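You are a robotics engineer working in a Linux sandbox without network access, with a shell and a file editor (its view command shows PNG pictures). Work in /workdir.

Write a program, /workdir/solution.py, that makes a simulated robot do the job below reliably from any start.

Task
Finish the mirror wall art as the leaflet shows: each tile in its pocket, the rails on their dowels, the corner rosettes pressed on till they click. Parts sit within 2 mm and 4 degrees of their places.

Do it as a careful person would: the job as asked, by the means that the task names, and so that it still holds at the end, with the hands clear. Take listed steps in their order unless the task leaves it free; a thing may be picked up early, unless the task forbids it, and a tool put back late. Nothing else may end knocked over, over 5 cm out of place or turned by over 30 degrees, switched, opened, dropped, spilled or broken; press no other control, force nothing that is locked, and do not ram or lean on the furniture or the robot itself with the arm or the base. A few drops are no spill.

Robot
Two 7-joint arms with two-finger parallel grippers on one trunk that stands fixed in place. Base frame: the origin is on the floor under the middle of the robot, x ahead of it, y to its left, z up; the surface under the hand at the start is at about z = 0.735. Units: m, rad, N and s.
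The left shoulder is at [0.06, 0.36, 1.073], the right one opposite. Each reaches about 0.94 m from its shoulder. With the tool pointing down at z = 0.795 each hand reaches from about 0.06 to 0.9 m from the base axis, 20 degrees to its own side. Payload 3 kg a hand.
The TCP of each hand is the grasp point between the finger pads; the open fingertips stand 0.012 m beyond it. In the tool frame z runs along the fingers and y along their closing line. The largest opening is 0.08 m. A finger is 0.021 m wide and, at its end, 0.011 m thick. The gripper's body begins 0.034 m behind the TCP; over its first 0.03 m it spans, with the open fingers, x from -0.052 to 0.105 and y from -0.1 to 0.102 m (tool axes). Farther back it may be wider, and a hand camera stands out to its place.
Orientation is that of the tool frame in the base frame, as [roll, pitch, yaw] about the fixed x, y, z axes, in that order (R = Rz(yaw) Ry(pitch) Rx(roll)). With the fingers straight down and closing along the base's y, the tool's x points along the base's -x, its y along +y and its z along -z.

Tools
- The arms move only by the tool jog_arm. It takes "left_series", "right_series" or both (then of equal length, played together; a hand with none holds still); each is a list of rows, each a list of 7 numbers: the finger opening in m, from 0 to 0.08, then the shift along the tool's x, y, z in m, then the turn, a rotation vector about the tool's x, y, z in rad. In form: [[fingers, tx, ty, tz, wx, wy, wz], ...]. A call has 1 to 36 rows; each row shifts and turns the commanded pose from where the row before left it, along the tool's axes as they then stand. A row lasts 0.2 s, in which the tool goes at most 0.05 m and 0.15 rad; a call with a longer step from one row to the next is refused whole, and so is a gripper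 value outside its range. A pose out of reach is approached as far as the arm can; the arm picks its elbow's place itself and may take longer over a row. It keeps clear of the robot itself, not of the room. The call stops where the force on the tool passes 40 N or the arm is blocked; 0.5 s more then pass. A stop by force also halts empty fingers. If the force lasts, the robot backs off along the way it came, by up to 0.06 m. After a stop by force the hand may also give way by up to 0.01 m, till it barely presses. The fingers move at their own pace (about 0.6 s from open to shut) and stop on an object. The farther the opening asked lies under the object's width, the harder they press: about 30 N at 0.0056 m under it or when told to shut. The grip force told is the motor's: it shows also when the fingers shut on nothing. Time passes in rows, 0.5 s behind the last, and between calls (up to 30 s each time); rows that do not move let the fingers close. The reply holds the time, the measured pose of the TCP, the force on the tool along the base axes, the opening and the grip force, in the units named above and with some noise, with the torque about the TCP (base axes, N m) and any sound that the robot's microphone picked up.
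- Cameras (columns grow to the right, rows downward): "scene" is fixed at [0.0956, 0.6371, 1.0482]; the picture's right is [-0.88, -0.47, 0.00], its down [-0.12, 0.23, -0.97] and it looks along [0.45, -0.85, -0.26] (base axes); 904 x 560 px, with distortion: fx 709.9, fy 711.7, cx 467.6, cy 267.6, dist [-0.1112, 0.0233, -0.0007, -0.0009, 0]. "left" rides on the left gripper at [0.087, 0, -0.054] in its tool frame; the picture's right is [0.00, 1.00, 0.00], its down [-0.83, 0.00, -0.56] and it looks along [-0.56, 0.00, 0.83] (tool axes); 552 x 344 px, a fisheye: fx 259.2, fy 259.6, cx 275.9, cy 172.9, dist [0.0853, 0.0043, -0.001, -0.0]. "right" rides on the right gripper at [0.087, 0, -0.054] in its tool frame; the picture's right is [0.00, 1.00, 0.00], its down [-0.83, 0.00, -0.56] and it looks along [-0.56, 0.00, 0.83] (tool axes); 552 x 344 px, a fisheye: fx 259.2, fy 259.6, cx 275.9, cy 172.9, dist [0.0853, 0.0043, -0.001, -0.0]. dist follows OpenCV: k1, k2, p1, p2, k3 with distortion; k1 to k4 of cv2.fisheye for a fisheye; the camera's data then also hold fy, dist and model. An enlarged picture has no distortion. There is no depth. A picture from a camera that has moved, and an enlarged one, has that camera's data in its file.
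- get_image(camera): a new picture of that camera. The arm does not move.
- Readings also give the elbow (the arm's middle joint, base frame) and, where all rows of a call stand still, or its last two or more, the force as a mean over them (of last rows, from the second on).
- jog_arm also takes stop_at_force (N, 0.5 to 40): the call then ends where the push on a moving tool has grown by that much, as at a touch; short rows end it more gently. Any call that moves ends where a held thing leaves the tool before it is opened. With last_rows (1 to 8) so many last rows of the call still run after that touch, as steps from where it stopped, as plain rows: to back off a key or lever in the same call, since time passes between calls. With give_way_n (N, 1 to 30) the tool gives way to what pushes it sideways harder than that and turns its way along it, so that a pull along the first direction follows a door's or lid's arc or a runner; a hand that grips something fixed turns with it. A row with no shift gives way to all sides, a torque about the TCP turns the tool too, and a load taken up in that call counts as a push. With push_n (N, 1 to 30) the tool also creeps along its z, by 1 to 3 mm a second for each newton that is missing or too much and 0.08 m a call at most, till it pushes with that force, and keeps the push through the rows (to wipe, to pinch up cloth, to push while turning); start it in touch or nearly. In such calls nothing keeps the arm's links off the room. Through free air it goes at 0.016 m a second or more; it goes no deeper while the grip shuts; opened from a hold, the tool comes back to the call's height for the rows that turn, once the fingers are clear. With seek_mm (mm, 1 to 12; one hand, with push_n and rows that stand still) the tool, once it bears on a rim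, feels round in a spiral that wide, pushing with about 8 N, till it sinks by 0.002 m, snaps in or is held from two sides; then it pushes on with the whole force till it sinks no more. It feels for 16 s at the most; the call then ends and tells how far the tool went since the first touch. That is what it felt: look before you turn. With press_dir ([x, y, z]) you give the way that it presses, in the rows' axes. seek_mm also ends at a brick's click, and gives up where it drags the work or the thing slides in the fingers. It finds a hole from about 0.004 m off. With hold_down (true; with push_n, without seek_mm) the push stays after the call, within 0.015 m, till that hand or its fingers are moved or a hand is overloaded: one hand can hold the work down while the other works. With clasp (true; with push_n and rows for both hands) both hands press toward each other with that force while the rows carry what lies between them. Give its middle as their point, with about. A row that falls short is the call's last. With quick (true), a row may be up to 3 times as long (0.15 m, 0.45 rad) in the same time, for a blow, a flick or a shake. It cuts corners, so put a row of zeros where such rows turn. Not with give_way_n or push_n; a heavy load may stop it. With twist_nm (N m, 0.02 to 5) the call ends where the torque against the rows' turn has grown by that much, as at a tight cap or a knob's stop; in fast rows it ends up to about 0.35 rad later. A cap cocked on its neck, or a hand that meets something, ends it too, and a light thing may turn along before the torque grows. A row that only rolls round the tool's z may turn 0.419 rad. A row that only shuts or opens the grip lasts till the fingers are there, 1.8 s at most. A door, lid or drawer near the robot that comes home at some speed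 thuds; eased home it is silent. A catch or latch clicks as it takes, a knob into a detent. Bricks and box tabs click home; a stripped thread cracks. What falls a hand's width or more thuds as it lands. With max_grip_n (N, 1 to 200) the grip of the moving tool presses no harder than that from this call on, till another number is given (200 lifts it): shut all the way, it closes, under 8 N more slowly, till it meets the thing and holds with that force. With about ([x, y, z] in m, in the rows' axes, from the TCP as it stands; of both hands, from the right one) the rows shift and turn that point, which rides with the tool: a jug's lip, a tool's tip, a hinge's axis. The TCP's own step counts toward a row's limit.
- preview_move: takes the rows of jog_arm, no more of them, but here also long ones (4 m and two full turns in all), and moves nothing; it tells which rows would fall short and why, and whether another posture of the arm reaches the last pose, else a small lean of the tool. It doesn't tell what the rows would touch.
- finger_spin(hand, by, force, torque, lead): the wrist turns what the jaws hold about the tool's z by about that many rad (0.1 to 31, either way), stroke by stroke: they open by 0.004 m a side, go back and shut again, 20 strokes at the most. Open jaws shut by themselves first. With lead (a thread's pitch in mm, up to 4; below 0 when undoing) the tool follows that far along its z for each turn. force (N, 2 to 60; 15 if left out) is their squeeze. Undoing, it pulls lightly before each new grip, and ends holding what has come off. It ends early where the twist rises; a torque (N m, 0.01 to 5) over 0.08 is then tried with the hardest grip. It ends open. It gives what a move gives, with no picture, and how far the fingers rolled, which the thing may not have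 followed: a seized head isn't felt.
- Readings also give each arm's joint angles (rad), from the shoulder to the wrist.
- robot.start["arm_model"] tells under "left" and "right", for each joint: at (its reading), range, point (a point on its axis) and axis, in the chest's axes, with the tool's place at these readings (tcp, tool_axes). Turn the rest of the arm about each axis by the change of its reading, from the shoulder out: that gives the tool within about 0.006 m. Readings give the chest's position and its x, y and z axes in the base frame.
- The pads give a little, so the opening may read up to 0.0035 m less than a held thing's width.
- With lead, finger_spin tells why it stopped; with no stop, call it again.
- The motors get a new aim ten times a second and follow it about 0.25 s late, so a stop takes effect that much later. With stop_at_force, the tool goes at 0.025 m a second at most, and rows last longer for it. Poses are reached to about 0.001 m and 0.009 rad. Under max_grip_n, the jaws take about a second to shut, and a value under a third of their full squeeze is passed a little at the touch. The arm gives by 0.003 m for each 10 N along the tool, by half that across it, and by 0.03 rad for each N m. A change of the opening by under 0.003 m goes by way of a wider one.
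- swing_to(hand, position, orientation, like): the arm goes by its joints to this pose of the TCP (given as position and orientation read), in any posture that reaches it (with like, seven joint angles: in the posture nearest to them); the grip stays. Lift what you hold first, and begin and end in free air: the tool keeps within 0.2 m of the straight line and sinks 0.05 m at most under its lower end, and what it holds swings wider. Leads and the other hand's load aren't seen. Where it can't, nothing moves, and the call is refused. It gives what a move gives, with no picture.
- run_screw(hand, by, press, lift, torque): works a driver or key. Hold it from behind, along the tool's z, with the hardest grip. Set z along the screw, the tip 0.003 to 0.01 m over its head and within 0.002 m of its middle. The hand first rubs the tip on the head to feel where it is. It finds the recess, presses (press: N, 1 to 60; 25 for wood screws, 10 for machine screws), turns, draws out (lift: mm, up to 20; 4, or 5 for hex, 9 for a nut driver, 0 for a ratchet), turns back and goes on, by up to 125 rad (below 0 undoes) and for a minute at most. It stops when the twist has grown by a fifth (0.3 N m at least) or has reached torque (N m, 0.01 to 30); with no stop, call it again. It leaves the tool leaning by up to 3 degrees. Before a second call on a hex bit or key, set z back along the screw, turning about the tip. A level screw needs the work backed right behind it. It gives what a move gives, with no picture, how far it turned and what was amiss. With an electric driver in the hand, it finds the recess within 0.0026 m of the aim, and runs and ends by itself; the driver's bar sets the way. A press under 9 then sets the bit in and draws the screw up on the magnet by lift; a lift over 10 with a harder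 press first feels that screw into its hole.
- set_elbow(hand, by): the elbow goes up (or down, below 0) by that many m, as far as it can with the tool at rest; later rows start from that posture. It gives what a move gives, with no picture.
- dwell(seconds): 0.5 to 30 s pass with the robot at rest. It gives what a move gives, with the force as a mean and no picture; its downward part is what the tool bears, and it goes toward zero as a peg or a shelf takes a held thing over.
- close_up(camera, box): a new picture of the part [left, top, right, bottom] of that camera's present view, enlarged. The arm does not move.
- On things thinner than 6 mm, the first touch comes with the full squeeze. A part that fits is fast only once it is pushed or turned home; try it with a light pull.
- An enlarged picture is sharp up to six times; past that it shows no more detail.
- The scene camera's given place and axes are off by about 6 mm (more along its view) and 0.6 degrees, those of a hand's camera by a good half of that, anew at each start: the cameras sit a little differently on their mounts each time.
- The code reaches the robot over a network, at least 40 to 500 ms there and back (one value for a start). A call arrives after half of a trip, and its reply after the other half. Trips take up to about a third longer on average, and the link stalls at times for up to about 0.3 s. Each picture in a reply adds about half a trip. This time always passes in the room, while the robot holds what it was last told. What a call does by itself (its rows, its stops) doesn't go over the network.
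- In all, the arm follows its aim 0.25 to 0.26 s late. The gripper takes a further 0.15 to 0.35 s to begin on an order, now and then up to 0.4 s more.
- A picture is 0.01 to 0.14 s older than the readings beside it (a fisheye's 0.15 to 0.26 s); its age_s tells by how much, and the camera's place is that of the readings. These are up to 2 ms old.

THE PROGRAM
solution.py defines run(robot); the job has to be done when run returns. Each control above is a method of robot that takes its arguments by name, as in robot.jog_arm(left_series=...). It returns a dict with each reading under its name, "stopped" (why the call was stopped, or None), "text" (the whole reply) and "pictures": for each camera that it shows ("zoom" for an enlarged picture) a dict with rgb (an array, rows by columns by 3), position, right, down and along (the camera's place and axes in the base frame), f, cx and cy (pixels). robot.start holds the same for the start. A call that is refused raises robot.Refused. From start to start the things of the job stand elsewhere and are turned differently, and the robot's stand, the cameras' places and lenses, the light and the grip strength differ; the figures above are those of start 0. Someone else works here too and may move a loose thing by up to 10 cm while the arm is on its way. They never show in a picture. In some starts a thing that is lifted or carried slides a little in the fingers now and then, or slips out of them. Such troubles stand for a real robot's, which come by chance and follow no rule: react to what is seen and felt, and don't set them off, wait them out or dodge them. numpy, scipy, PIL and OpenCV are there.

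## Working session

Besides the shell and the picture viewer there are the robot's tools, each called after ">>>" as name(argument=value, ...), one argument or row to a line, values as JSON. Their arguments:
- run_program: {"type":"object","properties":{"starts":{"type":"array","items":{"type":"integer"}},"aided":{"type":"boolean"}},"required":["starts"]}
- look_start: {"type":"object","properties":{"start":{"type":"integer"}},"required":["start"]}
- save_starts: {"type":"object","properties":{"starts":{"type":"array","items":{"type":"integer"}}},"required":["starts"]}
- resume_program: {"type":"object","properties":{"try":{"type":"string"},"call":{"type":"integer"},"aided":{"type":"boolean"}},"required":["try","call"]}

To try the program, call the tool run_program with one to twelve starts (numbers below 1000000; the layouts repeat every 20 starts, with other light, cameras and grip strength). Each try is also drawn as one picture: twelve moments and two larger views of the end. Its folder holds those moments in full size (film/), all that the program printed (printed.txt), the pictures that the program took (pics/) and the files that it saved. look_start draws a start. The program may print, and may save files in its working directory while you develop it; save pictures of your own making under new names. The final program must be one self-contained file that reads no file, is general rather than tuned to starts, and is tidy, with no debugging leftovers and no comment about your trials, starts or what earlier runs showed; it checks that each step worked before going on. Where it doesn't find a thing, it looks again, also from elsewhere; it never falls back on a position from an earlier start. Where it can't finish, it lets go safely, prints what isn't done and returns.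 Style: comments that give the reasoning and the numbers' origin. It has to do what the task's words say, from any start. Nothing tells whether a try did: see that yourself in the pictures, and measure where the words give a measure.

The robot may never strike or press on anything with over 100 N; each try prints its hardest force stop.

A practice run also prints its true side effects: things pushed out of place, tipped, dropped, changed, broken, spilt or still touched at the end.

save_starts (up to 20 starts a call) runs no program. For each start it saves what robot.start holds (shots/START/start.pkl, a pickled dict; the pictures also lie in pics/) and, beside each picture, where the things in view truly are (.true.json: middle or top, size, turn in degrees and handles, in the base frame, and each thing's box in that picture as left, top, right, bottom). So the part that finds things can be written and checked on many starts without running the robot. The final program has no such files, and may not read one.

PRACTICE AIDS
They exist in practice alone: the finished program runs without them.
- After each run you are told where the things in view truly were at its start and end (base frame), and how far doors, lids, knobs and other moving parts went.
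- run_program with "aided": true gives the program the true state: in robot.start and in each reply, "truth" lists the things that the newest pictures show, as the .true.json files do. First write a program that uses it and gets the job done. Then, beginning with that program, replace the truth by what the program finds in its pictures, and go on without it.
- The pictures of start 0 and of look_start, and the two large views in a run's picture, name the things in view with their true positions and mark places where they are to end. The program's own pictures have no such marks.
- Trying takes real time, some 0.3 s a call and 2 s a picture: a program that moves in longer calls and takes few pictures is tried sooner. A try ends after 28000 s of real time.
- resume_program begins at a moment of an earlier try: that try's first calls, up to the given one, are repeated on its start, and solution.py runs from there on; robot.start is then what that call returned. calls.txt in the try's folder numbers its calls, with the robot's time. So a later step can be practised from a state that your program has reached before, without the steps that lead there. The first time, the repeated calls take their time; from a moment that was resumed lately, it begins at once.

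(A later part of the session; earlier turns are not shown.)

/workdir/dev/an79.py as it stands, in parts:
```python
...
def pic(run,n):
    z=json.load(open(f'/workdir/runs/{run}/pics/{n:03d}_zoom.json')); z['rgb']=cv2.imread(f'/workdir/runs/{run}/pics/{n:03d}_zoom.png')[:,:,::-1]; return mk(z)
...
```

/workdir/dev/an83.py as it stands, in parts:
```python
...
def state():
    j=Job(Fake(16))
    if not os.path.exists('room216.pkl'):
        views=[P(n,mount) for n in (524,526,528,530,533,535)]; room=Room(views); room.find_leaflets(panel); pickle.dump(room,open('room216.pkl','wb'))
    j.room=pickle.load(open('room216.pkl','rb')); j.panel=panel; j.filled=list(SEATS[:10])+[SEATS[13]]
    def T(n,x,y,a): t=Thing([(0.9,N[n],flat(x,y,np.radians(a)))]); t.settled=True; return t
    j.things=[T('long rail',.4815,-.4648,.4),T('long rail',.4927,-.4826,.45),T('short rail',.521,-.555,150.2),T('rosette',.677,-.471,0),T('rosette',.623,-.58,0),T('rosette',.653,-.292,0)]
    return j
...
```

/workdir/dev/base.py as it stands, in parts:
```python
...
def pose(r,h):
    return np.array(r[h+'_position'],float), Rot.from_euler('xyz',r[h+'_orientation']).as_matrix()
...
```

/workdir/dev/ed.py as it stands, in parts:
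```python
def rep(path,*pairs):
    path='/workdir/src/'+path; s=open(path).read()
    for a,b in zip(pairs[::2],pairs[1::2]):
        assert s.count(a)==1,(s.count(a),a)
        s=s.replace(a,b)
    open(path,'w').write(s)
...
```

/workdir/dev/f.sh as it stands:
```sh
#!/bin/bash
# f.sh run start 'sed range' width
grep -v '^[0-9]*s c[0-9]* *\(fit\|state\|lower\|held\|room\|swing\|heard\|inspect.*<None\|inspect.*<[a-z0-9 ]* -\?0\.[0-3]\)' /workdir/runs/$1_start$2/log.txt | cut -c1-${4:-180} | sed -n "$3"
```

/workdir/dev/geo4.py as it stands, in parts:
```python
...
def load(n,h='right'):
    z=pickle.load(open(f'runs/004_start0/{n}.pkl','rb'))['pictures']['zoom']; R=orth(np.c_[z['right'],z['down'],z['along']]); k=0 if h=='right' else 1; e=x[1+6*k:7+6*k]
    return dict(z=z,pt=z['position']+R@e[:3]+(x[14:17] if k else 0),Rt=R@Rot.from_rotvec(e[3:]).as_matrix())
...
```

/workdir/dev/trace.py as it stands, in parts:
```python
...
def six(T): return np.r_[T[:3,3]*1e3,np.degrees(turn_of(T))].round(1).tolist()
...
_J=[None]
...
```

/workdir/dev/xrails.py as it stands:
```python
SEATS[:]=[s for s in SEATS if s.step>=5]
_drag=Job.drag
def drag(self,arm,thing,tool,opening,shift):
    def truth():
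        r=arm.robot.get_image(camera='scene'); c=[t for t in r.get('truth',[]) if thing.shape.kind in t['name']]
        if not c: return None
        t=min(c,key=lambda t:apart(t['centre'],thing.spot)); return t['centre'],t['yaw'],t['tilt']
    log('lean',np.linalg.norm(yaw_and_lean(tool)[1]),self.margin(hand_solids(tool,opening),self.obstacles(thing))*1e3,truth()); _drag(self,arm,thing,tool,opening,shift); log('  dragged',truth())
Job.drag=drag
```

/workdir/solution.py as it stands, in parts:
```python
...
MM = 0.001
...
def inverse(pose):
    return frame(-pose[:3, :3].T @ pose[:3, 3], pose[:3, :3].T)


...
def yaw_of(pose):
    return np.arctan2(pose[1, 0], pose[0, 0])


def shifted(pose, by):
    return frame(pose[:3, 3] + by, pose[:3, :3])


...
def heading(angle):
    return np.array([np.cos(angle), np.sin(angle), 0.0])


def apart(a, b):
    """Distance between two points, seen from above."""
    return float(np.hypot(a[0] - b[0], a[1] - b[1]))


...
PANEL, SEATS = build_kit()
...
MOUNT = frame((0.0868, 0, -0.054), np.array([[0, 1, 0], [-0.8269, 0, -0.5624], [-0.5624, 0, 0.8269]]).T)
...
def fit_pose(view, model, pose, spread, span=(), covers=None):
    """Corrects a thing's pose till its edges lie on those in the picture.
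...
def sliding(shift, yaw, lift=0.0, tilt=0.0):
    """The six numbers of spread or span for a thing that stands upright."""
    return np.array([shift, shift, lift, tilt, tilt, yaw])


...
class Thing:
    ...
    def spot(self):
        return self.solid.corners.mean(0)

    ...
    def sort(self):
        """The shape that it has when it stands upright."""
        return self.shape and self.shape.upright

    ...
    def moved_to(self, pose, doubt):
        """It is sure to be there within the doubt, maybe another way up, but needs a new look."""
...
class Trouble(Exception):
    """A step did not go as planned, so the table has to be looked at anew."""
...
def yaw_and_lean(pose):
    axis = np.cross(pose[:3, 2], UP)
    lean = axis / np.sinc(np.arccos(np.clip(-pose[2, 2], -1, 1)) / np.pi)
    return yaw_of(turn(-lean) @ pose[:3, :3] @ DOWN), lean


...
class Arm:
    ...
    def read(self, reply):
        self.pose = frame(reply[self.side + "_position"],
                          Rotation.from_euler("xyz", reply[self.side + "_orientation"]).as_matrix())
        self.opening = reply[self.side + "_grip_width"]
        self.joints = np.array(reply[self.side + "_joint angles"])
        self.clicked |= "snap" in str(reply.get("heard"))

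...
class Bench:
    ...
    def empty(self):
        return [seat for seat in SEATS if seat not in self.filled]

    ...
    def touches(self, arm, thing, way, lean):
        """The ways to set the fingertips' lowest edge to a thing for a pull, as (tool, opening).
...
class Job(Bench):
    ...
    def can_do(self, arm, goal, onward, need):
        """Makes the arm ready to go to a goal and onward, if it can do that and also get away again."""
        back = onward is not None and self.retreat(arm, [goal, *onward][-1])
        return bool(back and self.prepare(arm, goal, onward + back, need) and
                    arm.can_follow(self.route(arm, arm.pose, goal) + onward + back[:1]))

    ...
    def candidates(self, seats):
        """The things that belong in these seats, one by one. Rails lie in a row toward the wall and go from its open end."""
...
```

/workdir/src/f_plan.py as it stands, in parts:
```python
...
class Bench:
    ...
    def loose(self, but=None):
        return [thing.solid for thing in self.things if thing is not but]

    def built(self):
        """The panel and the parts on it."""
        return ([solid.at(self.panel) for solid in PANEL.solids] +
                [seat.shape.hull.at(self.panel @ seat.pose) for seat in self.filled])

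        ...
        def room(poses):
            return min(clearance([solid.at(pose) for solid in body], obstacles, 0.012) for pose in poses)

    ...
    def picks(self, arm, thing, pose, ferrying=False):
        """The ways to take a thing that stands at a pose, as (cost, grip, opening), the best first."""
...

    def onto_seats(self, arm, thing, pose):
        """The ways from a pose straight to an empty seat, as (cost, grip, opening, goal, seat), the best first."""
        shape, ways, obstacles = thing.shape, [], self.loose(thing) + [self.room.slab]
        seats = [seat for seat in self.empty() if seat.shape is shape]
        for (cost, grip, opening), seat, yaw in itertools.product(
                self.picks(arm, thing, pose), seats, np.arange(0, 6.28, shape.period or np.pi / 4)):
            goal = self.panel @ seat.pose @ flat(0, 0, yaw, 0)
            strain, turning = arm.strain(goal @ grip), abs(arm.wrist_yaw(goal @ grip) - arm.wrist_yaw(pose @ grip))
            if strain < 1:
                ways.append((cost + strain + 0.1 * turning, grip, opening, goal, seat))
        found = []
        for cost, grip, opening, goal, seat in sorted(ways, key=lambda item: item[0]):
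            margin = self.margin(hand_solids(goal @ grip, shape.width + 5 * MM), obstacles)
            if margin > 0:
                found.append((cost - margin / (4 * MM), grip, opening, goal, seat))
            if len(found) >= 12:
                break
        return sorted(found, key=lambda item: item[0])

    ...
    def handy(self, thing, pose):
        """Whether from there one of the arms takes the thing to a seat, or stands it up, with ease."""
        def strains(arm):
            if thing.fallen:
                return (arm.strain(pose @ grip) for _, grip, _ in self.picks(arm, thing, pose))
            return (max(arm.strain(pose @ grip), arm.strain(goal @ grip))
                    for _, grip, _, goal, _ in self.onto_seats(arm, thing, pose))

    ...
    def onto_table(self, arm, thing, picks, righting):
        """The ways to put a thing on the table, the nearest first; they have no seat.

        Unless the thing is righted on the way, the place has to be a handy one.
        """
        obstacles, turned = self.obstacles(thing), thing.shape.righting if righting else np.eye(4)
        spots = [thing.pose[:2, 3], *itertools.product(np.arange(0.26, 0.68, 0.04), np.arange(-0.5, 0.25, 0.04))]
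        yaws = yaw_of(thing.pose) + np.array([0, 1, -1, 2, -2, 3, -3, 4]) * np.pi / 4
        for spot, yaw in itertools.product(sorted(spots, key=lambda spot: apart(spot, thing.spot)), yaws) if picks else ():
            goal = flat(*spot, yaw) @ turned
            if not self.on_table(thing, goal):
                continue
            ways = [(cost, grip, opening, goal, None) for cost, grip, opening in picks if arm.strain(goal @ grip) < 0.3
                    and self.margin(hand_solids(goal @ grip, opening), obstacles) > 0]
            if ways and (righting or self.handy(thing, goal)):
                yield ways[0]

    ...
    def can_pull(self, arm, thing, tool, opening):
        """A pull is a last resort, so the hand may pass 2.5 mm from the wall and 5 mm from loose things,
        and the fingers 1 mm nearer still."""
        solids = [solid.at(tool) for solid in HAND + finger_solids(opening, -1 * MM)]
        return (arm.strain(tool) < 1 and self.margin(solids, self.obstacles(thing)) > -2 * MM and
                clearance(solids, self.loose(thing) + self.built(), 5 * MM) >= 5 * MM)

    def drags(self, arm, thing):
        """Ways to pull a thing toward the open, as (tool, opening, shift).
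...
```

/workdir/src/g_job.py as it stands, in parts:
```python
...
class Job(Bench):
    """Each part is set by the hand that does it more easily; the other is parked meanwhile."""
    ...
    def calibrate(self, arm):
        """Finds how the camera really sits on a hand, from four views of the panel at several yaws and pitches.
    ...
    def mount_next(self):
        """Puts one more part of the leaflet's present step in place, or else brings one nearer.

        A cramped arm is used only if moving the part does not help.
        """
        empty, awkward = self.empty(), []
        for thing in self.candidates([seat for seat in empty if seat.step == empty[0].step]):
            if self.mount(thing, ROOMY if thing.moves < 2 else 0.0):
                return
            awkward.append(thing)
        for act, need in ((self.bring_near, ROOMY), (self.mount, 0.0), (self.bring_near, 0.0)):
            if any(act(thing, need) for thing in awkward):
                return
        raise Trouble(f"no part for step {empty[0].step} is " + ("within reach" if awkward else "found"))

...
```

```bash
cd /workdir/dev; cat > _e.py <<'E'
from ed import *
rep('f_plan.py','''    def onto_seats(self, arm, thing, pose):
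        """The ways from a pose straight to an empty seat, as (cost, grip, opening, goal, seat), the best first."""
        shape, ways, obstacles = thing.shape, [], self.loose(thing) + [self.room.slab]
''','''    def onto_seats(self, arm, thing, pose, later=False):
        """The ways from a pose straight to an empty seat, as (cost, grip, opening, goal, seat), the best first.
        Later, the loose things that now lie beside the seat will be gone."""
        shape, ways, obstacles = thing.shape, [], ([] if later else self.loose(thing)) + [self.room.slab]
''',
'''in self.onto_seats(arm, thing, pose))''','''in self.onto_seats(arm, thing, pose, True))''',
'''        yaws = yaw_of(thing.pose) + np.array([0, 1,''','''        if picks and not righting and self.handy(thing, thing.pose):       # then it may be in the way of another part
            spots = [spot for spot in spots if apart(spot, thing.spot) > 0.15]
        yaws = yaw_of(thing.pose) + np.array([0, 1,''',
'''2.5 mm from the wall and 5 mm from loose things''','''2.5 mm from the wall and 3.5 mm from loose things''',
'''self.built(), 5 * MM) >= 5 * MM)''','''self.built(), 3.5 * MM) >= 3.5 * MM)''')
rep('g_job.py','''            awkward.append(thing)
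''','''            awkward.append(thing)
        awkward.sort(key=lambda thing: thing.moves)                # they may hem one another in, so each gets its turn
''')
E
python _e.py; cat > an84.py <<'E'
from an83 import *
j=state(); a=j.arms[0]
for it in range(8):
    rails=sorted([t for t in j.things if t.is_rail],key=lambda t:-t.spot[1]); t0=time.time()
    if not rails: break
    m=[t for t in rails if j.onto_seats(a,t,t.pose)]
    if m: w=j.onto_seats(a,m[0],m[0].pose)[0]; j.filled.append(w[4]); j.things.remove(m[0]); print('mount',m[0].shape.name); continue
    for t in sorted(rails,key=lambda t:t.moves):
        w=next(j.onto_table(a,t,j.picks(a,t,t.pose,True)[:4],False),None)
        if w: print('ferry',t.shape.name,six(w[3])[[0,1,5]],time.time()-t0); t.moved_to(w[3],0); break
        d=next(j.drags(a,t),None)
        if d: print('drag',t.shape.name,six(t.pose)[[0,1,5]],'lean',np.linalg.norm(yaw_and_lean(d[0])[1]).round(2),d[1],d[2].round(3),time.time()-t0); t.moved_to(shifted(t.pose,d[2]*.7),0); break
    else: print('stuck'); break
E
python an84.py; python - <<'E'
from an80 import *
mount,panel=pickle.load(open('x216.pkl','rb'))
S=[]
for n in (41,45,48,52):
    v=pic(R,n); v.mount=MOUNT; p,m=fit_pose(v,PANEL,panel,sliding(0.01,0.05,0.01,0.02),sliding(0.015,0.03,0.016)); S.append((v,p)); print(m)
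lm,_,e=calibrate(S,panel,True); print(e,six(inverse(MOUNT)@lm))
open('x216.py','w').write(f'''_init=Job.__init__
def _i(self,robot):
    _init(self,robot); _J[0]=self; self.arms[0].mount=np.array({mount.tolist()}); self.arms[1].mount=np.array({lm.tolist()})
    self.panel=np.array({panel.tolist()}); self.filled=list(SEATS[:10])+[SEATS[13]]; self.working=self.arms[0]
Job.__init__=_i
del SEATS[14:]
'''+open('xrails.py').read().split('\n',1)[1]+open('xtilt.py').read().split('Job.mount_next=mount_next\n')[1])
E
cat mkd.sh; cd ..; dev/mkd.sh x216; tail -5 solution.py; sed -n 464,470p runs/059_start216/calls.txt
```

```text
ferry short rail [ 521.  -555.  -164.8] 2.2158451080322266
drag long rail [ 4.927e+02 -4.826e+02  4.500e-01] lean 0.3 0.0 [-0.072 -0.02   0.   ] 1.5081868171691895
ferry short rail [ 660.  -180.  -119.8] 1.7424604892730713
drag long rail [ 4.4210e+02 -4.9659e+02  4.5000e-01] lean 0.3 0.0 [ 0.073 -0.019  0.   ] 1.4150619506835938
mount long rail
mount short rail
mount long rail
0.9101700453997383
0.9015553451641829
0.9277525921848659
0.9127663189714793
0.9878687881535733 [ 1.77 -1.1   1.6   0.35 -0.22  0.1 ]
#!/bin/bash
# development build: program + tracing (+ optional extra file)
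cat /workdir/src/[a-y]_*.py /workdir/dev/trace.py ${1:+/workdir/dev/$1.py} > /workdir/solution.py && python3 -c "import ast;ast.parse(open('/workdir/solution.py').read())"
    if 'push_n' not in o: return _jog(self,rows,**o)
    z=self.pose
    try: return _jog(self,rows,**o)
    finally: log('   pushed',len(rows),z,self.pose,self.reply[self.side+'_ft_force'],self.reply['text'][:0],self.joints)
Arm.jog=jog
464 1240.3 s jog_arm
465 1240.8 s preview_move
466 1245.9 s jog_arm
467 1246.0 s close_up
468 1279.3 s jog_arm
469 1279.5 s close_up
470 1282.9 s jog_arm
```

>>> resume_program(
  try="059_start216",
  call=467,
  aided=true,
)

```text
start 216: the program crashed; ended at 1243 s after 0 calls; force stops 0; side effects: none; picture: runs/060_start216/film.png
truly, at the start (base frame, m): painted art panel middle [0.466, -0.294, 0.745], turned -92.0 degrees; gold mirror tile middle [0.498, 0.103, 0.742], turned -87.0 degrees; black mirror tile middle [0.351, -0.057, 0.742], turned 97.0 degrees; silver mirror tile middle [0.443, 0.118, 0.742], turned 118.0 degrees; silver mirror tile middle [0.562, 0.104, 0.742], turned 22.0 degrees; gold mirror tile middle [0.487, -0.028, 0.742], turned 175.0 degrees; silver mirror tile middle [0.403, 0.008, 0.742], turned 53.0 degrees; black mirror tile middle [0.742, -0.018, 0.742], turned 56.0 degrees; black mirror tile middle [0.371, 0.11, 0.742], turned -100.0 degrees; silver mirror tile middle [0.657, -0.216, 0.742], turned 120.0 degrees; gold mirror tile middle [0.361, 0.181, 0.742], turned -31.0 degrees; long frame rail middle [0.482, -0.475, 0.746], turned 0.0 degrees; long frame rail middle [0.493, -0.512, 0.746], turned 0.0 degrees; short frame rail middle [0.325, -0.483, 0.746], turned -91.0 degrees; short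 frame rail middle [0.429, -0.601, 0.746], turned 149.0 degrees; corner rosette middle [0.653, -0.292, 0.754], turned 134.0 degrees
truly, at the end (base frame, m): painted art panel middle [0.438, -0.271, 0.745], turned -3.0 degrees; gold mirror tile middle [0.493, -0.216, 0.763], turned -80.0 degrees; black mirror tile middle [0.406, 0.009, 0.742], turned 96.0 degrees; silver mirror tile middle [0.443, 0.118, 0.742], turned 118.0 degrees; silver mirror tile middle [0.568, 0.092, 0.742], turned 20.0 degrees; gold mirror tile middle [0.39, -0.283, 0.763], turned 17.0 degrees; silver mirror tile middle [0.446, -0.286, 0.763], turned -66.0 degrees; black mirror tile middle [0.48, -0.257, 0.763], turned -138.0 degrees; black mirror tile middle [0.423, -0.287, 0.777], turned -80.0 degrees; silver mirror tile middle [0.431, -0.339, 0.763], turned -80.0 degrees; gold mirror tile middle [0.437, -0.377, 0.754], turned -80.0 degrees; long frame rail middle [0.482, -0.465, 0.746], turned 1.0 degrees; long frame rail middle [0.493, -0.483, 0.746], turned 1.0 degrees; short frame rail middle [0.321, -0.486, 0.746], turned -91.0 degrees; short frame rail middle [0.52, -0.554, 0.746], turned 154.0 degrees; corner rosette middle [0.653, -0.292, 0.754], turned 134.0 degrees
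Traceback (most recent call last):
  File "solution.py", line 2012, in run
    job = Job(robot)
  File "solution.py", line 2151, in _i
    _init(self,robot); _J[0]=self; self.arms[0].mount=np.array([[0.0055146349734339776, -0.8279448432633946, -0.5607824224373147, 0.0860115979474783], [0.9999845901377052, 0.004207545596051622, 0.003621608369597046, -0.00167733507141768], [-0.0006389743620581407, -0.5607937527055826, 0.8279552878254685, -0.05484841317272984], [0.0, 0.0, 0.0, 1.0]]); self.arms[1].mount=np.array([[-0.003571742657226365, -0.8303271226248512, -0.5572648491408063, 0.08681180272005082], [0.9999910458840794, -0.0017009757888530907, -0.0038748978090847423, 0.0017667985794579395], [0.0022695387319152933, -0.5572736994645457, 0.8303257632273272, -0.052053484318890675], [0.0, 0.0, 0.0, 1.0]])
    ~~~~~^^^^^^^^^^^^
  File "solution.py", line 1427, in __init__
    super().__init__([Arm(robot, "right"), Arm(robot, "left")])
                      ~~~^^^^^^^^^^^^^^^^
  File "solution.py", line 972, in __init__
    self.lens = robot.start["pictures"][side]
                ~~~~~~~~~~~~~~~~~~~~~~~^^^^^^
KeyError: 'right'
```

```bash
cd /workdir/dev; cat > xjam.py <<'E'
SEATS[:]=[s for s in SEATS if s.step==5]
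_mn3=Job.mount_next; _DONE=[0]
def mount_next(self):
    if _DONE[0]: return _mn3(self)
    _DONE[0]=1; arm=self.arms[0]
    inner,outer=sorted([t for t in self.candidates(self.empty()) if t.shape.name=='long rail'],key=lambda t:-t.spot[1])
    way=yaw_of(outer.pose)+np.pi/2*np.sign(outer.pose[1,1]); shift=heading(way)*(inner.spot[1]-outer.spot[1]-0.008); self.things.remove(inner)
    for lean in (0.3,0.5,0.7):
        for tool,opening in self.touches(arm,outer,way,lean):
            if self.can_do(arm,tool,[shifted(tool,shift)],0.0):
                self.drag(arm,outer,tool,opening,shift); raise Trouble('dev jam')
    raise Trouble('dev no jam')
Job.mount_next=mount_next
_sv=Job.survey
def survey(self):
    if self.surveys>6: self.setbacks=99; raise Trouble('dev stop')
    _sv(self)
Job.survey=survey
E
tail -n +2 xrails.py >> xjam.py; python - <<'E'
s=open('/workdir/dev/xtilt.py').read().split('Job.mount_next=mount_next\n')[1]
open('/workdir/dev/xjam.py','a').write(s)
E
cd ..; dev/mkd.sh xjam; python -c "
import solution,pickle
class R:
    start=pickle.load(open('shots/16/start.pkl','rb'))
import os; os.chdir('/tmp'); j=solution.Job(R()); print(len(j.empty()))"
```

```text
4
```

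>>> run_program(
  starts=[216,212,217],
  aided=true,
)

```text
start 216: the program ran to its end; ended at 474 s after 233 calls; force stops 0; side effects: none; picture: runs/061_start216/film.png
truly, at the start (base frame, m): painted art panel middle [0.466, -0.294, 0.745], turned -92.0 degrees; gold mirror tile middle [0.498, 0.103, 0.742], turned -87.0 degrees; black mirror tile middle [0.351, -0.057, 0.742], turned 97.0 degrees; silver mirror tile middle [0.443, 0.118, 0.742], turned 118.0 degrees; silver mirror tile middle [0.562, 0.104, 0.742], turned 22.0 degrees; gold mirror tile middle [0.487, -0.028, 0.742], turned 175.0 degrees; silver mirror tile middle [0.403, 0.008, 0.742], turned 53.0 degrees; black mirror tile middle [0.742, -0.018, 0.742], turned 56.0 degrees; black mirror tile middle [0.371, 0.11, 0.742], turned -100.0 degrees; silver mirror tile middle [0.657, -0.216, 0.742], turned 120.0 degrees; gold mirror tile middle [0.361, 0.181, 0.742], turned -31.0 degrees; long frame rail middle [0.482, -0.475, 0.746], turned 0.0 degrees; long frame rail middle [0.493, -0.512, 0.746], turned 0.0 degrees; short frame rail middle [0.325, -0.483, 0.746], turned -91.0 degrees; short frame rail middle [0.429, -0.601, 0.746], turned 149.0 degrees; corner rosette middle [0.653, -0.292, 0.754], turned 134.0 degrees
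truly, at the end (base frame, m): painted art panel middle [0.466, -0.292, 0.745], turned -91.0 degrees; gold mirror tile middle [0.498, 0.103, 0.742], turned -87.0 degrees; black mirror tile middle [0.351, -0.057, 0.742], turned 97.0 degrees; silver mirror tile middle [0.443, 0.118, 0.742], turned 118.0 degrees; silver mirror tile middle [0.562, 0.104, 0.742], turned 22.0 degrees; gold mirror tile middle [0.487, -0.028, 0.742], turned 175.0 degrees; silver mirror tile middle [0.403, 0.008, 0.742], turned 53.0 degrees; black mirror tile middle [0.742, -0.018, 0.742], turned 56.0 degrees; black mirror tile middle [0.371, 0.11, 0.742], turned -100.0 degrees; silver mirror tile middle [0.657, -0.216, 0.742], turned 120.0 degrees; gold mirror tile middle [0.361, 0.181, 0.742], turned -31.0 degrees; long frame rail middle [0.37, -0.29, 0.755], turned 88.0 degrees; long frame rail middle [0.562, -0.294, 0.755], turned 88.0 degrees; short frame rail middle [0.469, -0.156, 0.755], turned -1.0 degrees; short frame rail middle [0.463, -0.427, 0.755], turned 178.0 degrees; corner rosette middle [0.653, -0.292, 0.754], turned 134.0 degrees
Looking again: dev jam.
Looking again: something is in the way of the fingers at the long rail.
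The wall art is finished.

start 212: the program ran to its end; ended at 706 s after 282 calls; force stops 1, the hardest at 40 N; side effects: none; picture: runs/061_start212/film.png
truly, at the start (base frame, m): painted art panel middle [0.345, -0.18, 0.745], turned -88.0 degrees; gold mirror tile middle [0.524, 0.176, 0.742], turned -106.0 degrees; black mirror tile middle [0.538, -0.081, 0.742], turned 26.0 degrees; silver mirror tile middle [0.444, 0.087, 0.742], turned -106.0 degrees; silver mirror tile middle [0.275, 0.3, 0.742], turned -60.0 degrees; gold mirror tile middle [0.261, 0.061, 0.742], turned 95.0 degrees; silver mirror tile middle [0.661, 0.157, 0.742], turned -107.0 degrees; black mirror tile middle [0.467, 0.227, 0.742], turned 85.0 degrees; black mirror tile middle [0.394, 0.258, 0.742], turned -169.0 degrees; silver mirror tile middle [0.374, 0.057, 0.742], turned -90.0 degrees; gold mirror tile middle [0.251, 0.215, 0.742], turned -16.0 degrees; long frame rail middle [0.37, -0.39, 0.746], turned 0.0 degrees; long frame rail middle [0.381, -0.425, 0.746], turned 0.0 degrees; short frame rail middle [0.309, -0.472, 0.746], turned -5.0 degrees; short frame rail middle [0.449, -0.521, 0.746], turned -1.0 degrees; corner rosette middle [0.377, 0.119, 0.754], turned -161.0 degrees
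truly, at the end (base frame, m): painted art panel middle [0.345, -0.18, 0.745], turned -88.0 degrees; gold mirror tile middle [0.524, 0.176, 0.742], turned -106.0 degrees; black mirror tile middle [0.538, -0.081, 0.742], turned 26.0 degrees; silver mirror tile middle [0.444, 0.087, 0.742], turned -106.0 degrees; silver mirror tile middle [0.275, 0.3, 0.742], turned -60.0 degrees; gold mirror tile middle [0.261, 0.061, 0.742], turned 95.0 degrees; silver mirror tile middle [0.661, 0.157, 0.742], turned -107.0 degrees; black mirror tile middle [0.467, 0.227, 0.742], turned 85.0 degrees; black mirror tile middle [0.394, 0.258, 0.742], turned -169.0 degrees; silver mirror tile middle [0.374, 0.057, 0.742], turned -90.0 degrees; gold mirror tile middle [0.251, 0.215, 0.742], turned -16.0 degrees; long frame rail middle [0.441, -0.177, 0.755], turned 92.0 degrees; long frame rail middle [0.25, -0.183, 0.755], turned 92.0 degrees; short frame rail middle [0.341, -0.044, 0.755], turned 1.0 degrees; short frame rail middle [0.349, -0.317, 0.755], turned 2.0 degrees; corner rosette middle [0.377, 0.119, 0.754], turned -161.0 degrees
Looking again: dev jam.
Looking again: something is in the way of the fingers at the long rail.
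Looking again: the right arm stopped in row 15 (right hand): the force on the tool passed its limit at 40 N (the readings are from after the stop); the commanded pose is now the measured one.
The wall art is finished.

start 217: the program ran to its end; ended at 612 s after 317 calls; force stops 0; side effects: none; picture: runs/061_start217/film.png
truly, at the start (base frame, m): painted art panel middle [0.401, -0.202, 0.745], turned -87.0 degrees; gold mirror tile middle [0.492, 0.141, 0.742], turned 2.0 degrees; black mirror tile middle [0.594, -0.06, 0.742], turned -57.0 degrees; silver mirror tile middle [0.332, 0.199, 0.742], turned -112.0 degrees; silver mirror tile middle [0.308, -0.007, 0.742], turned -9.0 degrees; gold mirror tile middle [0.387, 0.087, 0.742], turned -116.0 degrees; silver mirror tile middle [0.59, 0.097, 0.742], turned -95.0 degrees; black mirror tile middle [0.679, 0.136, 0.742], turned 137.0 degrees; black mirror tile middle [0.415, 0.167, 0.742], turned -106.0 degrees; silver mirror tile middle [0.556, 0.208, 0.742], turned 81.0 degrees; gold mirror tile middle [0.511, 0.07, 0.742], turned -112.0 degrees; long frame rail middle [0.447, -0.431, 0.746], turned 0.0 degrees; long frame rail middle [0.447, -0.47, 0.746], turned 2.0 degrees; short frame rail middle [0.492, -0.517, 0.746], turned 2.0 degrees; short frame rail middle [0.361, -0.578, 0.746], turned -14.0 degrees; corner rosette middle [0.581, -0.135, 0.754], turned 75.0 degrees
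truly, at the end (base frame, m): painted art panel middle [0.401, -0.202, 0.745], turned -87.0 degrees; gold mirror tile middle [0.492, 0.141, 0.742], turned 2.0 degrees; black mirror tile middle [0.594, -0.06, 0.742], turned -57.0 degrees; silver mirror tile middle [0.332, 0.199, 0.742], turned -112.0 degrees; silver mirror tile middle [0.308, -0.007, 0.742], turned -9.0 degrees; gold mirror tile middle [0.387, 0.087, 0.742], turned -116.0 degrees; silver mirror tile middle [0.59, 0.097, 0.742], turned -95.0 degrees; black mirror tile middle [0.679, 0.136, 0.742], turned 137.0 degrees; black mirror tile middle [0.415, 0.167, 0.742], turned -106.0 degrees; silver mirror tile middle [0.556, 0.208, 0.742], turned 81.0 degrees; gold mirror tile middle [0.511, 0.07, 0.742], turned -112.0 degrees; long frame rail middle [0.496, -0.198, 0.755], turned 93.0 degrees; long frame rail middle [0.304, -0.207, 0.755], turned 93.0 degrees; short frame rail middle [0.408, -0.338, 0.755], turned 3.0 degrees; short frame rail middle [0.395, -0.066, 0.755], turned 3.0 degrees; corner rosette middle [0.581, -0.135, 0.754], turned 75.0 degrees
Looking again: dev jam.
Looking again: something is in the way of the fingers at the long rail.
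Looking again: something is in the way of the fingers at the long rail.
Looking again: something is in the way of the fingers at the long rail.
The wall art is finished.
```

```bash
cd /workdir; ls src; cat src/[a-y]_*.py > solution.py; md5sum solution.py; wc solution.py; awk 'length>125' solution.py | wc -l; python -c "import solution; print('ok')"; python -m pyflakes solution.py 2>/dev/null | head; rm -rf src_ctx13b; cp -r src src_ctx13b; diff -r src_ctx13a src
```

```text
a_doc.py
a_geom.py
b_kit.py
c_vision.py
d_survey.py
e_arm.py
f_plan.py
g_job.py
0958659a5c7fd9ba1a0c3a9f7d16cd51  solution.py
  2023  14677 112507 solution.py
0
ok
diff -r src_ctx13a/f_plan.py src/f_plan.py
134,136c134,137
<     def onto_seats(self, arm, thing, pose):
<         """The ways from a pose straight to an empty seat, as (cost, grip, opening, goal, seat), the best first."""
<         shape, ways, obstacles = thing.shape, [], self.loose(thing) + [self.room.slab]
---
>     def onto_seats(self, arm, thing, pose, later=False):
>         """The ways from a pose straight to an empty seat, as (cost, grip, opening, goal, seat), the best first.
>         Later, the loose things that now lie beside the seat will be gone."""
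>         shape, ways, obstacles = thing.shape, [], ([] if later else self.loose(thing)) + [self.room.slab]
165c166
<                     for _, grip, _, goal, _ in self.onto_seats(arm, thing, pose))
---
>                     for _, grip, _, goal, _ in self.onto_seats(arm, thing, pose, True))
175a177,178
>         if picks and not righting and self.handy(thing, thing.pose):       # then it may be in the way of another part
>             spots = [spot for spot in spots if apart(spot, thing.spot) > 0.15]
231c234
<         """A pull is a last resort, so the hand may pass 2.5 mm from the wall and 5 mm from loose things,
---
>         """A pull is a last resort, so the hand may pass 2.5 mm from the wall and 3.5 mm from loose things,
235c238
<                 clearance(solids, self.loose(thing) + self.built(), 5 * MM) >= 5 * MM)
---
>                 clearance(solids, self.loose(thing) + self.built(), 3.5 * MM) >= 3.5 * MM)
266c269
<             if gap(*steps(way, length)) < min(4 * MM, gap(0) + 1 * MM):
---
>             if gap(*steps(way, length)) < np.clip(gap(0) + 1 * MM, 1 * MM, 4 * MM):
diff -r src_ctx13a/g_job.py src/g_job.py
208c208
<             lump = thing.match <= GOOD and thing.solid
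---
>             lumps = [thing.solid] * int(thing.match <= GOOD)
211,212c211,212
<             if lump and thing.is_rail:             # two rails that touch have looked like one thing
<                 self.things += [other for other in self.unexplained() if other.solid.gap(lump) < 0]
---
>             if thing.is_rail:
>                 self.sort_out(thing, lumps)
218a219,228
>     def sort_out(self, rail, lumps):
>         """From afar, two rails that touch may have looked like one lump, and one rail like several things.
>         Now that a rail is known, those patches of the overviews are explained anew."""
>         pieces = [thing for thing in self.things if thing is not rail and not thing.settled and
>                   rail.solid.heights(np.array([*thing.spot[:2], rail.spot[2]])).max() < 0]
>         self.things = [thing for thing in self.things if thing not in pieces]
>         lumps = lumps + [piece.solid for piece in pieces]
>         if lumps:
>             self.things += [thing for thing in self.unexplained() if clearance([thing.solid], lumps, 0) < 0]
> 
527a538
>         awkward.sort(key=lambda thing: thing.moves)                # they may hem one another in, so each gets its turn
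573c584
<         while self.empty() and self.setbacks < 24:
---
>         while self.empty() and self.setbacks < 32:
584a596,597
>                     # A part that is moved again and again may be hemmed in by something that is not there.
>                     known = all(thing.moves < 4 for thing in self.things)
```

```bash
cd /workdir; ls runs | tail -8; dev/f.sh 061 212 '/in the way\|stop\|pushed/p' 200 | head -60
```

```text
059_start220
059_start221
059_start222
059_start223
060_start216
061_start212
061_start216
061_start217
244s c98 TROUBLE something is in the way of the fingers at the long rail
345s c136    pushed 4 [370.3, -379.7, 772.6, -89.6] [370.3, -379.7, 772.3, -89.6] [-1.8, -1.0, 9.7]  [-0.115, 0.281, 0.264, 2.733, -1.311, 0.799, -0.178]
348s c137    STOP stopped in row 15 (right hand): the force on the tool passed its limit at 40 N (the readings are from after the stop); the commanded pose is now the m [406.1, -368.6, 771.8, -89.4] 0
348s c137    pushed 25 [370.3, -379.7, 772.3, -89.6] [406.1, -368.6, 771.8, -89.4] [0.4, -0.4, 0.0]  [-0.101, 0.332, 0.272, 2.634, -1.257, 0.829, -0.239]
348s c137 TROUBLE the right arm stopped in row 15 (right hand): the force on the tool passed its limit at 40 N (the readings are from after the stop); the commanded pose is now the measured one
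444s c171    pushed 4 [401.4, -377.8, 772.8, -89.4] [401.4, -377.8, 772.5, -89.5] [0.3, 0.5, 9.6]  [-0.262, 0.339, 0.403, 2.649, -1.319, 0.864, -0.216]
450s c172    pushed 25 [401.4, -377.8, 772.5, -89.5] [433.2, -355.2, 772.6, -89.4] [-3.4, -2.1, 11.5]  [-0.225, 0.396, 0.424, 2.546, -1.246, 0.916, -0.262]
519s c199    pushed 4 [383.1, -403.6, 772.8, -90.1] [383.1, -403.6, 772.5, -90.1] [-1.0, -0.3, 11.1]  [-0.539, 0.342, 0.59, 2.705, -1.435, 0.897, -0.183]
525s c200    pushed 25 [383.1, -403.6, 772.5, -90.1] [415.2, -381.2, 772.7, -89.6] [-4.4, -1.3, 8.2]  [-0.489, 0.403, 0.607, 2.606, -1.363, 0.955, -0.227]
```

```bash
cd /workdir; dev/f.sh 061 212 '/^2[0-5][0-9]s/p' 220 | head -60; echo ......; dev/f.sh 061 212 '/^3[2-6][0-9]s/p' 220 | head -50; sed -n 225,300p src/f_plan.py
```

```text
219s c87  inspect v27 <long rail 1.04 [0.37, -0.382]> True [369.8, -382.4, 735.0, -179.9] [[0.86, 'long rail upside down']]
225s c90  inspect v28 <long rail 1.02 [0.37, -0.382]> True [369.9, -382.1, 735.0, -179.9] [[0.92, 'short rail']]
234s c93 take right <long rail 1.02 [0.37, -0.382]> [0.0, 0.0, 27.8, -0.0] 0.03
244s c98 TROUBLE something is in the way of the fingers at the long rail
249s c100 survey
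......
320s c130  inspect v41 <short rail 0.91 [0.448, -0.522]> True [448.4, -521.6, 735.0, 179.0] [[0.7, 'long rail']]
320s c131 lean 0.7 4.0 [[0.37, -0.382, 0.746], 0.0, 0]
320s c131 drag right <long rail 0.96 [0.37, -0.382]> [369.9, -381.0, 772.9, -90.0] 0.0 [0.072, 0.019, 0.0]
345s c136    pushed 4 [370.3, -379.7, 772.6, -89.6] [370.3, -379.7, 772.3, -89.6] [-1.8, -1.0, 9.7]  [-0.115, 0.281, 0.264, 2.733, -1.311, 0.799, -0.178]
348s c137    STOP stopped in row 15 (right hand): the force on the tool passed its limit at 40 N (the readings are from after the stop); the commanded pose is now the m [406.1, -368.6, 771.8, -89.4] 0.0
348s c137    pushed 25 [370.3, -379.7, 772.3, -89.6] [406.1, -368.6, 771.8, -89.4] [0.4, -0.4, 0.0]  [-0.101, 0.332, 0.272, 2.634, -1.257, 0.829, -0.239]
348s c137 TROUBLE the right arm stopped in row 15 (right hand): the force on the tool passed its limit at 40 N (the readings are from after the stop); the commanded pose is now the measured one
353s c139 survey
            spots = [edge + thing.pose[:3, 0] * along for along in (0, 0.04, -0.04, 0.065, -0.065)]
        else:
            spots = [top - heading(way) * (4 * MM if shape.kind == "tile" else 7 * MM)]
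            tools = [tips_down(yaw, yaw + quarter * np.pi / 2, lean)
                     for quarter in (2, 0, 1, 3) for yaw in arm.bearing(top) + np.arange(24) * np.pi / 12]
        tools = [shifted(tool, spot) for spot in spots for tool in tools]
        return [(tool, opening) for tool in tools if self.can_pull(arm, thing, tool, opening)]

    def can_pull(self, arm, thing, tool, opening):
        """A pull is a last resort, so the hand may pass 2.5 mm from the wall and 3.5 mm from loose things,
        and the fingers 1 mm nearer still."""
        solids = [solid.at(tool) for solid in HAND + finger_solids(opening, -1 * MM)]
        return (arm.strain(tool) < 1 and self.margin(solids, self.obstacles(thing)) > -2 * MM and
                clearance(solids, self.loose(thing) + self.built(), 3.5 * MM) >= 3.5 * MM)

    def drags(self, arm, thing):
        """Ways to pull a thing toward the open, as (tool, opening, shift).

        First come those to a handy place, then those to where it can be grasped, then any that gains ground
        or gets it off something that it lies against.
        Pressing fingers may slide, so a hook counts threefold, and each new try begins with another lean.
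        """
        shape, pose, obstacles = thing.shape, thing.pose, self.fixtures() + self.loose(thing) + self.built()
        inward = (0.45, -0.15, TABLE) - pose[:3, 3]
        pulls = itertools.product(np.arange(16) * 22.5 - 180, (0.1, 0.075, 0.05, 0.03))
        leans = 0.2, 0.45, 0.1, 0.3, 0.6, 0.7
        if shape.kind == "rail":
            inward, leans = pose[:3, 1] * (pose[:3, 1] @ inward), (0.3, 0.5, 0.7, 0.85, 0.95, 1.05)
            # Pressing fingers slide off the narrow top when they have gone about 20 mm across.
            pulls = [(side * angle, length) for side in (1, -1) for angle, length in (
                (90, 0.1), (90, 0.075), (90, 0.05), (90, 0.03), (35, 0.04), (145, 0.04), (15, 0.075), (165, 0.075))]
        pulls = [(yaw_of(pose) + np.radians(angle), length, 3 if abs(angle) == 90 else 1) for angle, length in pulls]
        pulls.sort(key=lambda pull: -pull[2] * pull[1] * heading(pull[0]) @ inward)
        touches = functools.cache(functools.partial(self.touches, arm, thing))

        def steps(way, length):
            return np.outer(np.arange(length, 0.005, -0.01), heading(way))

        def gap(*shifts):
            return clearance([shape.hull.at(shifted(pose, shift)) for shift in shifts], obstacles, 0.02)

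        @functools.cache
        def rank(way, length):
            end = shifted(pose, length * heading(way))
            if gap(*steps(way, length)) < np.clip(gap(0) + 1 * MM, 1 * MM, 4 * MM):
                return None
            if self.handy(thing, end):
                return 0
            gains = heading(way) @ inward > 0 or gap(length * heading(way)) > gap(0) + 0.01
            if not gains or end[0, 3] < self.room.front + 0.025:
                return None
            return 1 if any(self.picks(hand, thing, end, True) for hand in self.arms) else 2

        for best, (way, length, _), lean in itertools.product(range(3), pulls, np.roll(leans, -self.setbacks)):
            for tool, opening in touches(way, lean) if rank(way, length) == best else ():
                if all(self.can_pull(arm, thing, shifted(tool, step), opening) for step in steps(way, length)):
                    yield tool, opening, length * heading(way)
                    break
```

```bash
cd /workdir; sed -n 190,330p src/g_job.py
```

```text
        shapes = [shape for shape in self.wanted() if (shape.kind == "rail") == thing.is_rail]
        shapes = [thing.sort] if thing.doubt > 0.01 else shapes    # a wide search also meets other parts
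        near = any(apart(place, thing.spot) < 0.15 for place in self.worked_at)
        shapes += [fallen for shape in shapes for fallen in shape.fallen           # only a fall turns a flat tile over
                   if shape in self.dropped() or (near and shape.kind != "tile")]
        spot = thing.pose[:3, 3] if thing.match > GOOD else np.array([*thing.spot[:2], TABLE])
        view = self.look_at(frame(spot), (0.14 if thing.is_rail else 0.06) + thing.doubt / 2, thing.looks)
        if view is None:
            guesses = []
        elif thing.is_rail:                        # a rail beside it would fit just as well
            beside = [other.solid for other in self.things
                      if other.match > GOOD + 0.1 and other.solid.gap(thing.solid) > 2 * MM]
            view.heeded[covered_by(view, beside, 3)] = 0
            guesses = identify(view, shapes, spot, 0.028 + thing.doubt, yaw_of(thing.pose), 0.12 + 6 * thing.doubt)
        else:
            guesses = identify(view, shapes, spot, 0.014 + thing.doubt)
        thing.looks += 1
        if guesses and guesses[0][0] > GOOD:
            lumps = [thing.solid] * int(thing.match <= GOOD)
            thing.guesses, (thing.match, thing.shape, pose) = guesses, guesses[0]
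            thing.stands_at(pose)
            if thing.is_rail:
                self.sort_out(thing, lumps)
            thing.settled = len(guesses) < 2 or thing.match > guesses[1][0] + 0.05 or thing.looks > 2
        elif thing.looks > 1 and thing.match > GOOD + 0.1:
            raise Trouble(f"the {thing.shape.name} has been moved")
        elif thing.looks > 1:
            thing.guesses, thing.shape, thing.settled = [], None, True

    def sort_out(self, rail, lumps):
        """From afar, two rails that touch may have looked like one lump, and one rail like several things.
        Now that a rail is known, those patches of the overviews are explained anew."""
        pieces = [thing for thing in self.things if thing is not rail and not thing.settled and
                  rail.solid.heights(np.array([*thing.spot[:2], rail.spot[2]])).max() < 0]
        self.things = [thing for thing in self.things if thing not in pieces]
        lumps = lumps + [piece.solid for piece in pieces]
        if lumps:
            self.things += [thing for thing in self.unexplained() if clearance([thing.solid], lumps, 0) < 0]

    def candidates(self, seats):
        """The things that belong in these seats, one by one. Rails lie in a row toward the wall and go from its open end."""
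        needed, given = [seat.shape for seat in seats], []
        rails = needed[0].kind == "rail"

        def promise(thing):
            if thing.settled or thing.is_rail != rails:
                return thing.match * (thing.sort in needed)
            # Glare may have hidden a thing's shape, but nothing that lies among our parts is left out.
            guesses = [match - 2 * (thing.match - match) for match, shape, _ in thing.guesses if shape.upright in needed]
            return max([match for match in guesses if match > GOOD - 0.1] + [0.01 / apart(thing.spot, self.panel[:3, 3])])

        def rank(thing):
            return min(promise(thing), GOOD) + 0.01 * (thing.spot[1] if rails else promise(thing))

        while needed and (left := [thing for thing in self.things if thing not in given and promise(thing)]):
            thing = max(left, key=rank)
            if thing.settled:
                given.append(thing)
                needed.remove(thing.sort)
                yield thing
            else:
                self.inspect(thing)

    # ---- handling

    def rehearse(self, thing, ways, need):
        """The first of the best few ways that its arm can really follow; that arm is made ready for it."""
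        for arm, (_, grip, opening, goal, seat) in itertools.islice(ways, 16):
            pick = thing.pose @ grip
            if self.can_do(arm, pick, self.route(arm, pick, goal @ grip, thing, inverse(grip)), need):
                return arm, grip, opening, goal, seat
        return None

    def take(self, arm, thing, grip, opening):
        shape, arm.grip = thing.shape, opening
        self.travel(arm, shifted(thing.pose @ grip, UP * HOVER), rest=3)
        view = arm.look(around(thing.pose, min(shape.radius, 0.07) + 0.015, 0.045, 0.01))
        # From here a rail's ends are out of sight, so the close look's value along it stands.
        free = np.array([shape.kind != "rail", 1, thing.aloft, 0, 0, bool(shape.period) / shape.radius])
        pose, match = fit_pose(view, shape, thing.pose, 2 * MM * free + sliding(0, 0, 0, 0.03 * thing.aloft), 4 * MM * free)
        if match < GOOD - 0.1:                     # in the hand's shadow a black tile matches by 0.5, an empty place by 0.3
            raise Trouble(f"the {shape.name} has been moved")
        thing.stands_at(pose)
        arm.move(shifted(pose @ grip, UP * (HOVER - 8 * MM)))
        arm.settle(shifted(pose @ grip, UP * (HOVER - 8 * MM)))
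        self.grasp(arm, thing, pose, grip)

    def grasp(self, arm, thing, pose, grip):
        """From right before it, takes hold of a thing that is at a pose."""
        name, width = thing.shape.name, np.ptp(thing.shape.corners @ grip[:3, 1])
        if arm.jog(arm.rows([pose @ grip], 3 * MM), stop_at_force=6):
            arm.mishaps.append(pose @ grip)
            raise Trouble(f"something is in the way of the fingers at the {name}")
        arm.settle(pose @ grip)
        arm.fingers(0)
        # The pads give about 1.5 mm. A part that leans on the panel may be caught across its corners.
        if abs(arm.opening - width + 1.5 * MM) > (10 if thing.aloft else 2.5) * MM:
            raise Trouble(f"the fingers have missed the {name}")
        # The fingers centre the part between them and square it; along them it stays where it stood.
        arm.load, arm.held, arm.span = thing, inverse(grip), arm.opening
        arm.held[[0, 2], 3] = (inverse(arm.pose) @ pose)[[0, 2], 3]

    def look_in_hand(self, arm, touched=False):
        """A picture past the held part; corrects the part's pose if it has slid between the pads.

        One picture tells a slide along the fingers poorly from a slide across them, so the height
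        is freed only if the part has clearly moved, and stays as it is if a touch has given it.
        """
        shape, view = arm.load.shape, arm.look()
        square = flat(0, 0, 0 if shape.period else yaw_and_lean(inverse(arm.held))[0], 0)      # x along the pads
        pose, along = view.tool @ arm.held @ square, shape.kind != "rail"                      # its ends are hardly in sight
        fit, match = fit_pose(view, shape, pose, [2 * MM * along, 0.2 * MM, 0, 0, 0, 0.003], [3 * MM * along, 0, 0, 0, 0, 0])
        if touched or apart(fit[:3, 3], pose[:3, 3]) > 0.8 * MM or match < 0.7:
            free = np.array([along, 0, not touched, 0, 15, 0])
            slid, better = fit_pose(view, shape, pose, 3 * MM * free + [0, 0.2 * MM, 0.5 * MM, 0, 0, 0.003], 8 * MM * free)
            fit = slid if better > match + 0.03 else fit
        arm.held = inverse(view.tool) @ fit @ inverse(square)
        return view

    def let_go(self, arm):
        """Opens by 2 mm a side, which is what the next row of tiles leaves, and rises."""
        arm.load = None
        arm.fingers(arm.opening + 5.5 * MM)
        arm.move(shifted(arm.pose, UP * HOVER), step=0.015, rest=1)

    def set_down(self, arm, goal):
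        """Stands the held thing on the table."""
        self.travel(arm, shifted(goal @ inverse(arm.held), UP * 0.02))
        arm.lower(0.026, 4, 3 * MM)
        arm.load.moved_to(goal, 5 * MM)
        self.let_go(arm)

    def drag(self, arm, thing, tool, opening, shift):
        arm.grip = opening
        self.travel(arm, shifted(tool, UP * 0.015))
        arm.settle(shifted(tool, UP * 0.015))
        if opening:
            arm.lower(0.015, 3)
            arm.jog(arm.rows([shifted(arm.pose, shift)], 4 * MM), stop_at_force=12)
            arm.move(shifted(arm.pose, -0.05 * shift), step=4 * MM, rest=1)       # off the rail, not to lift its edge
            thing.moved_to(shifted(thing.pose, 0.9 * shift), 0.1 * np.linalg.norm(shift))
```

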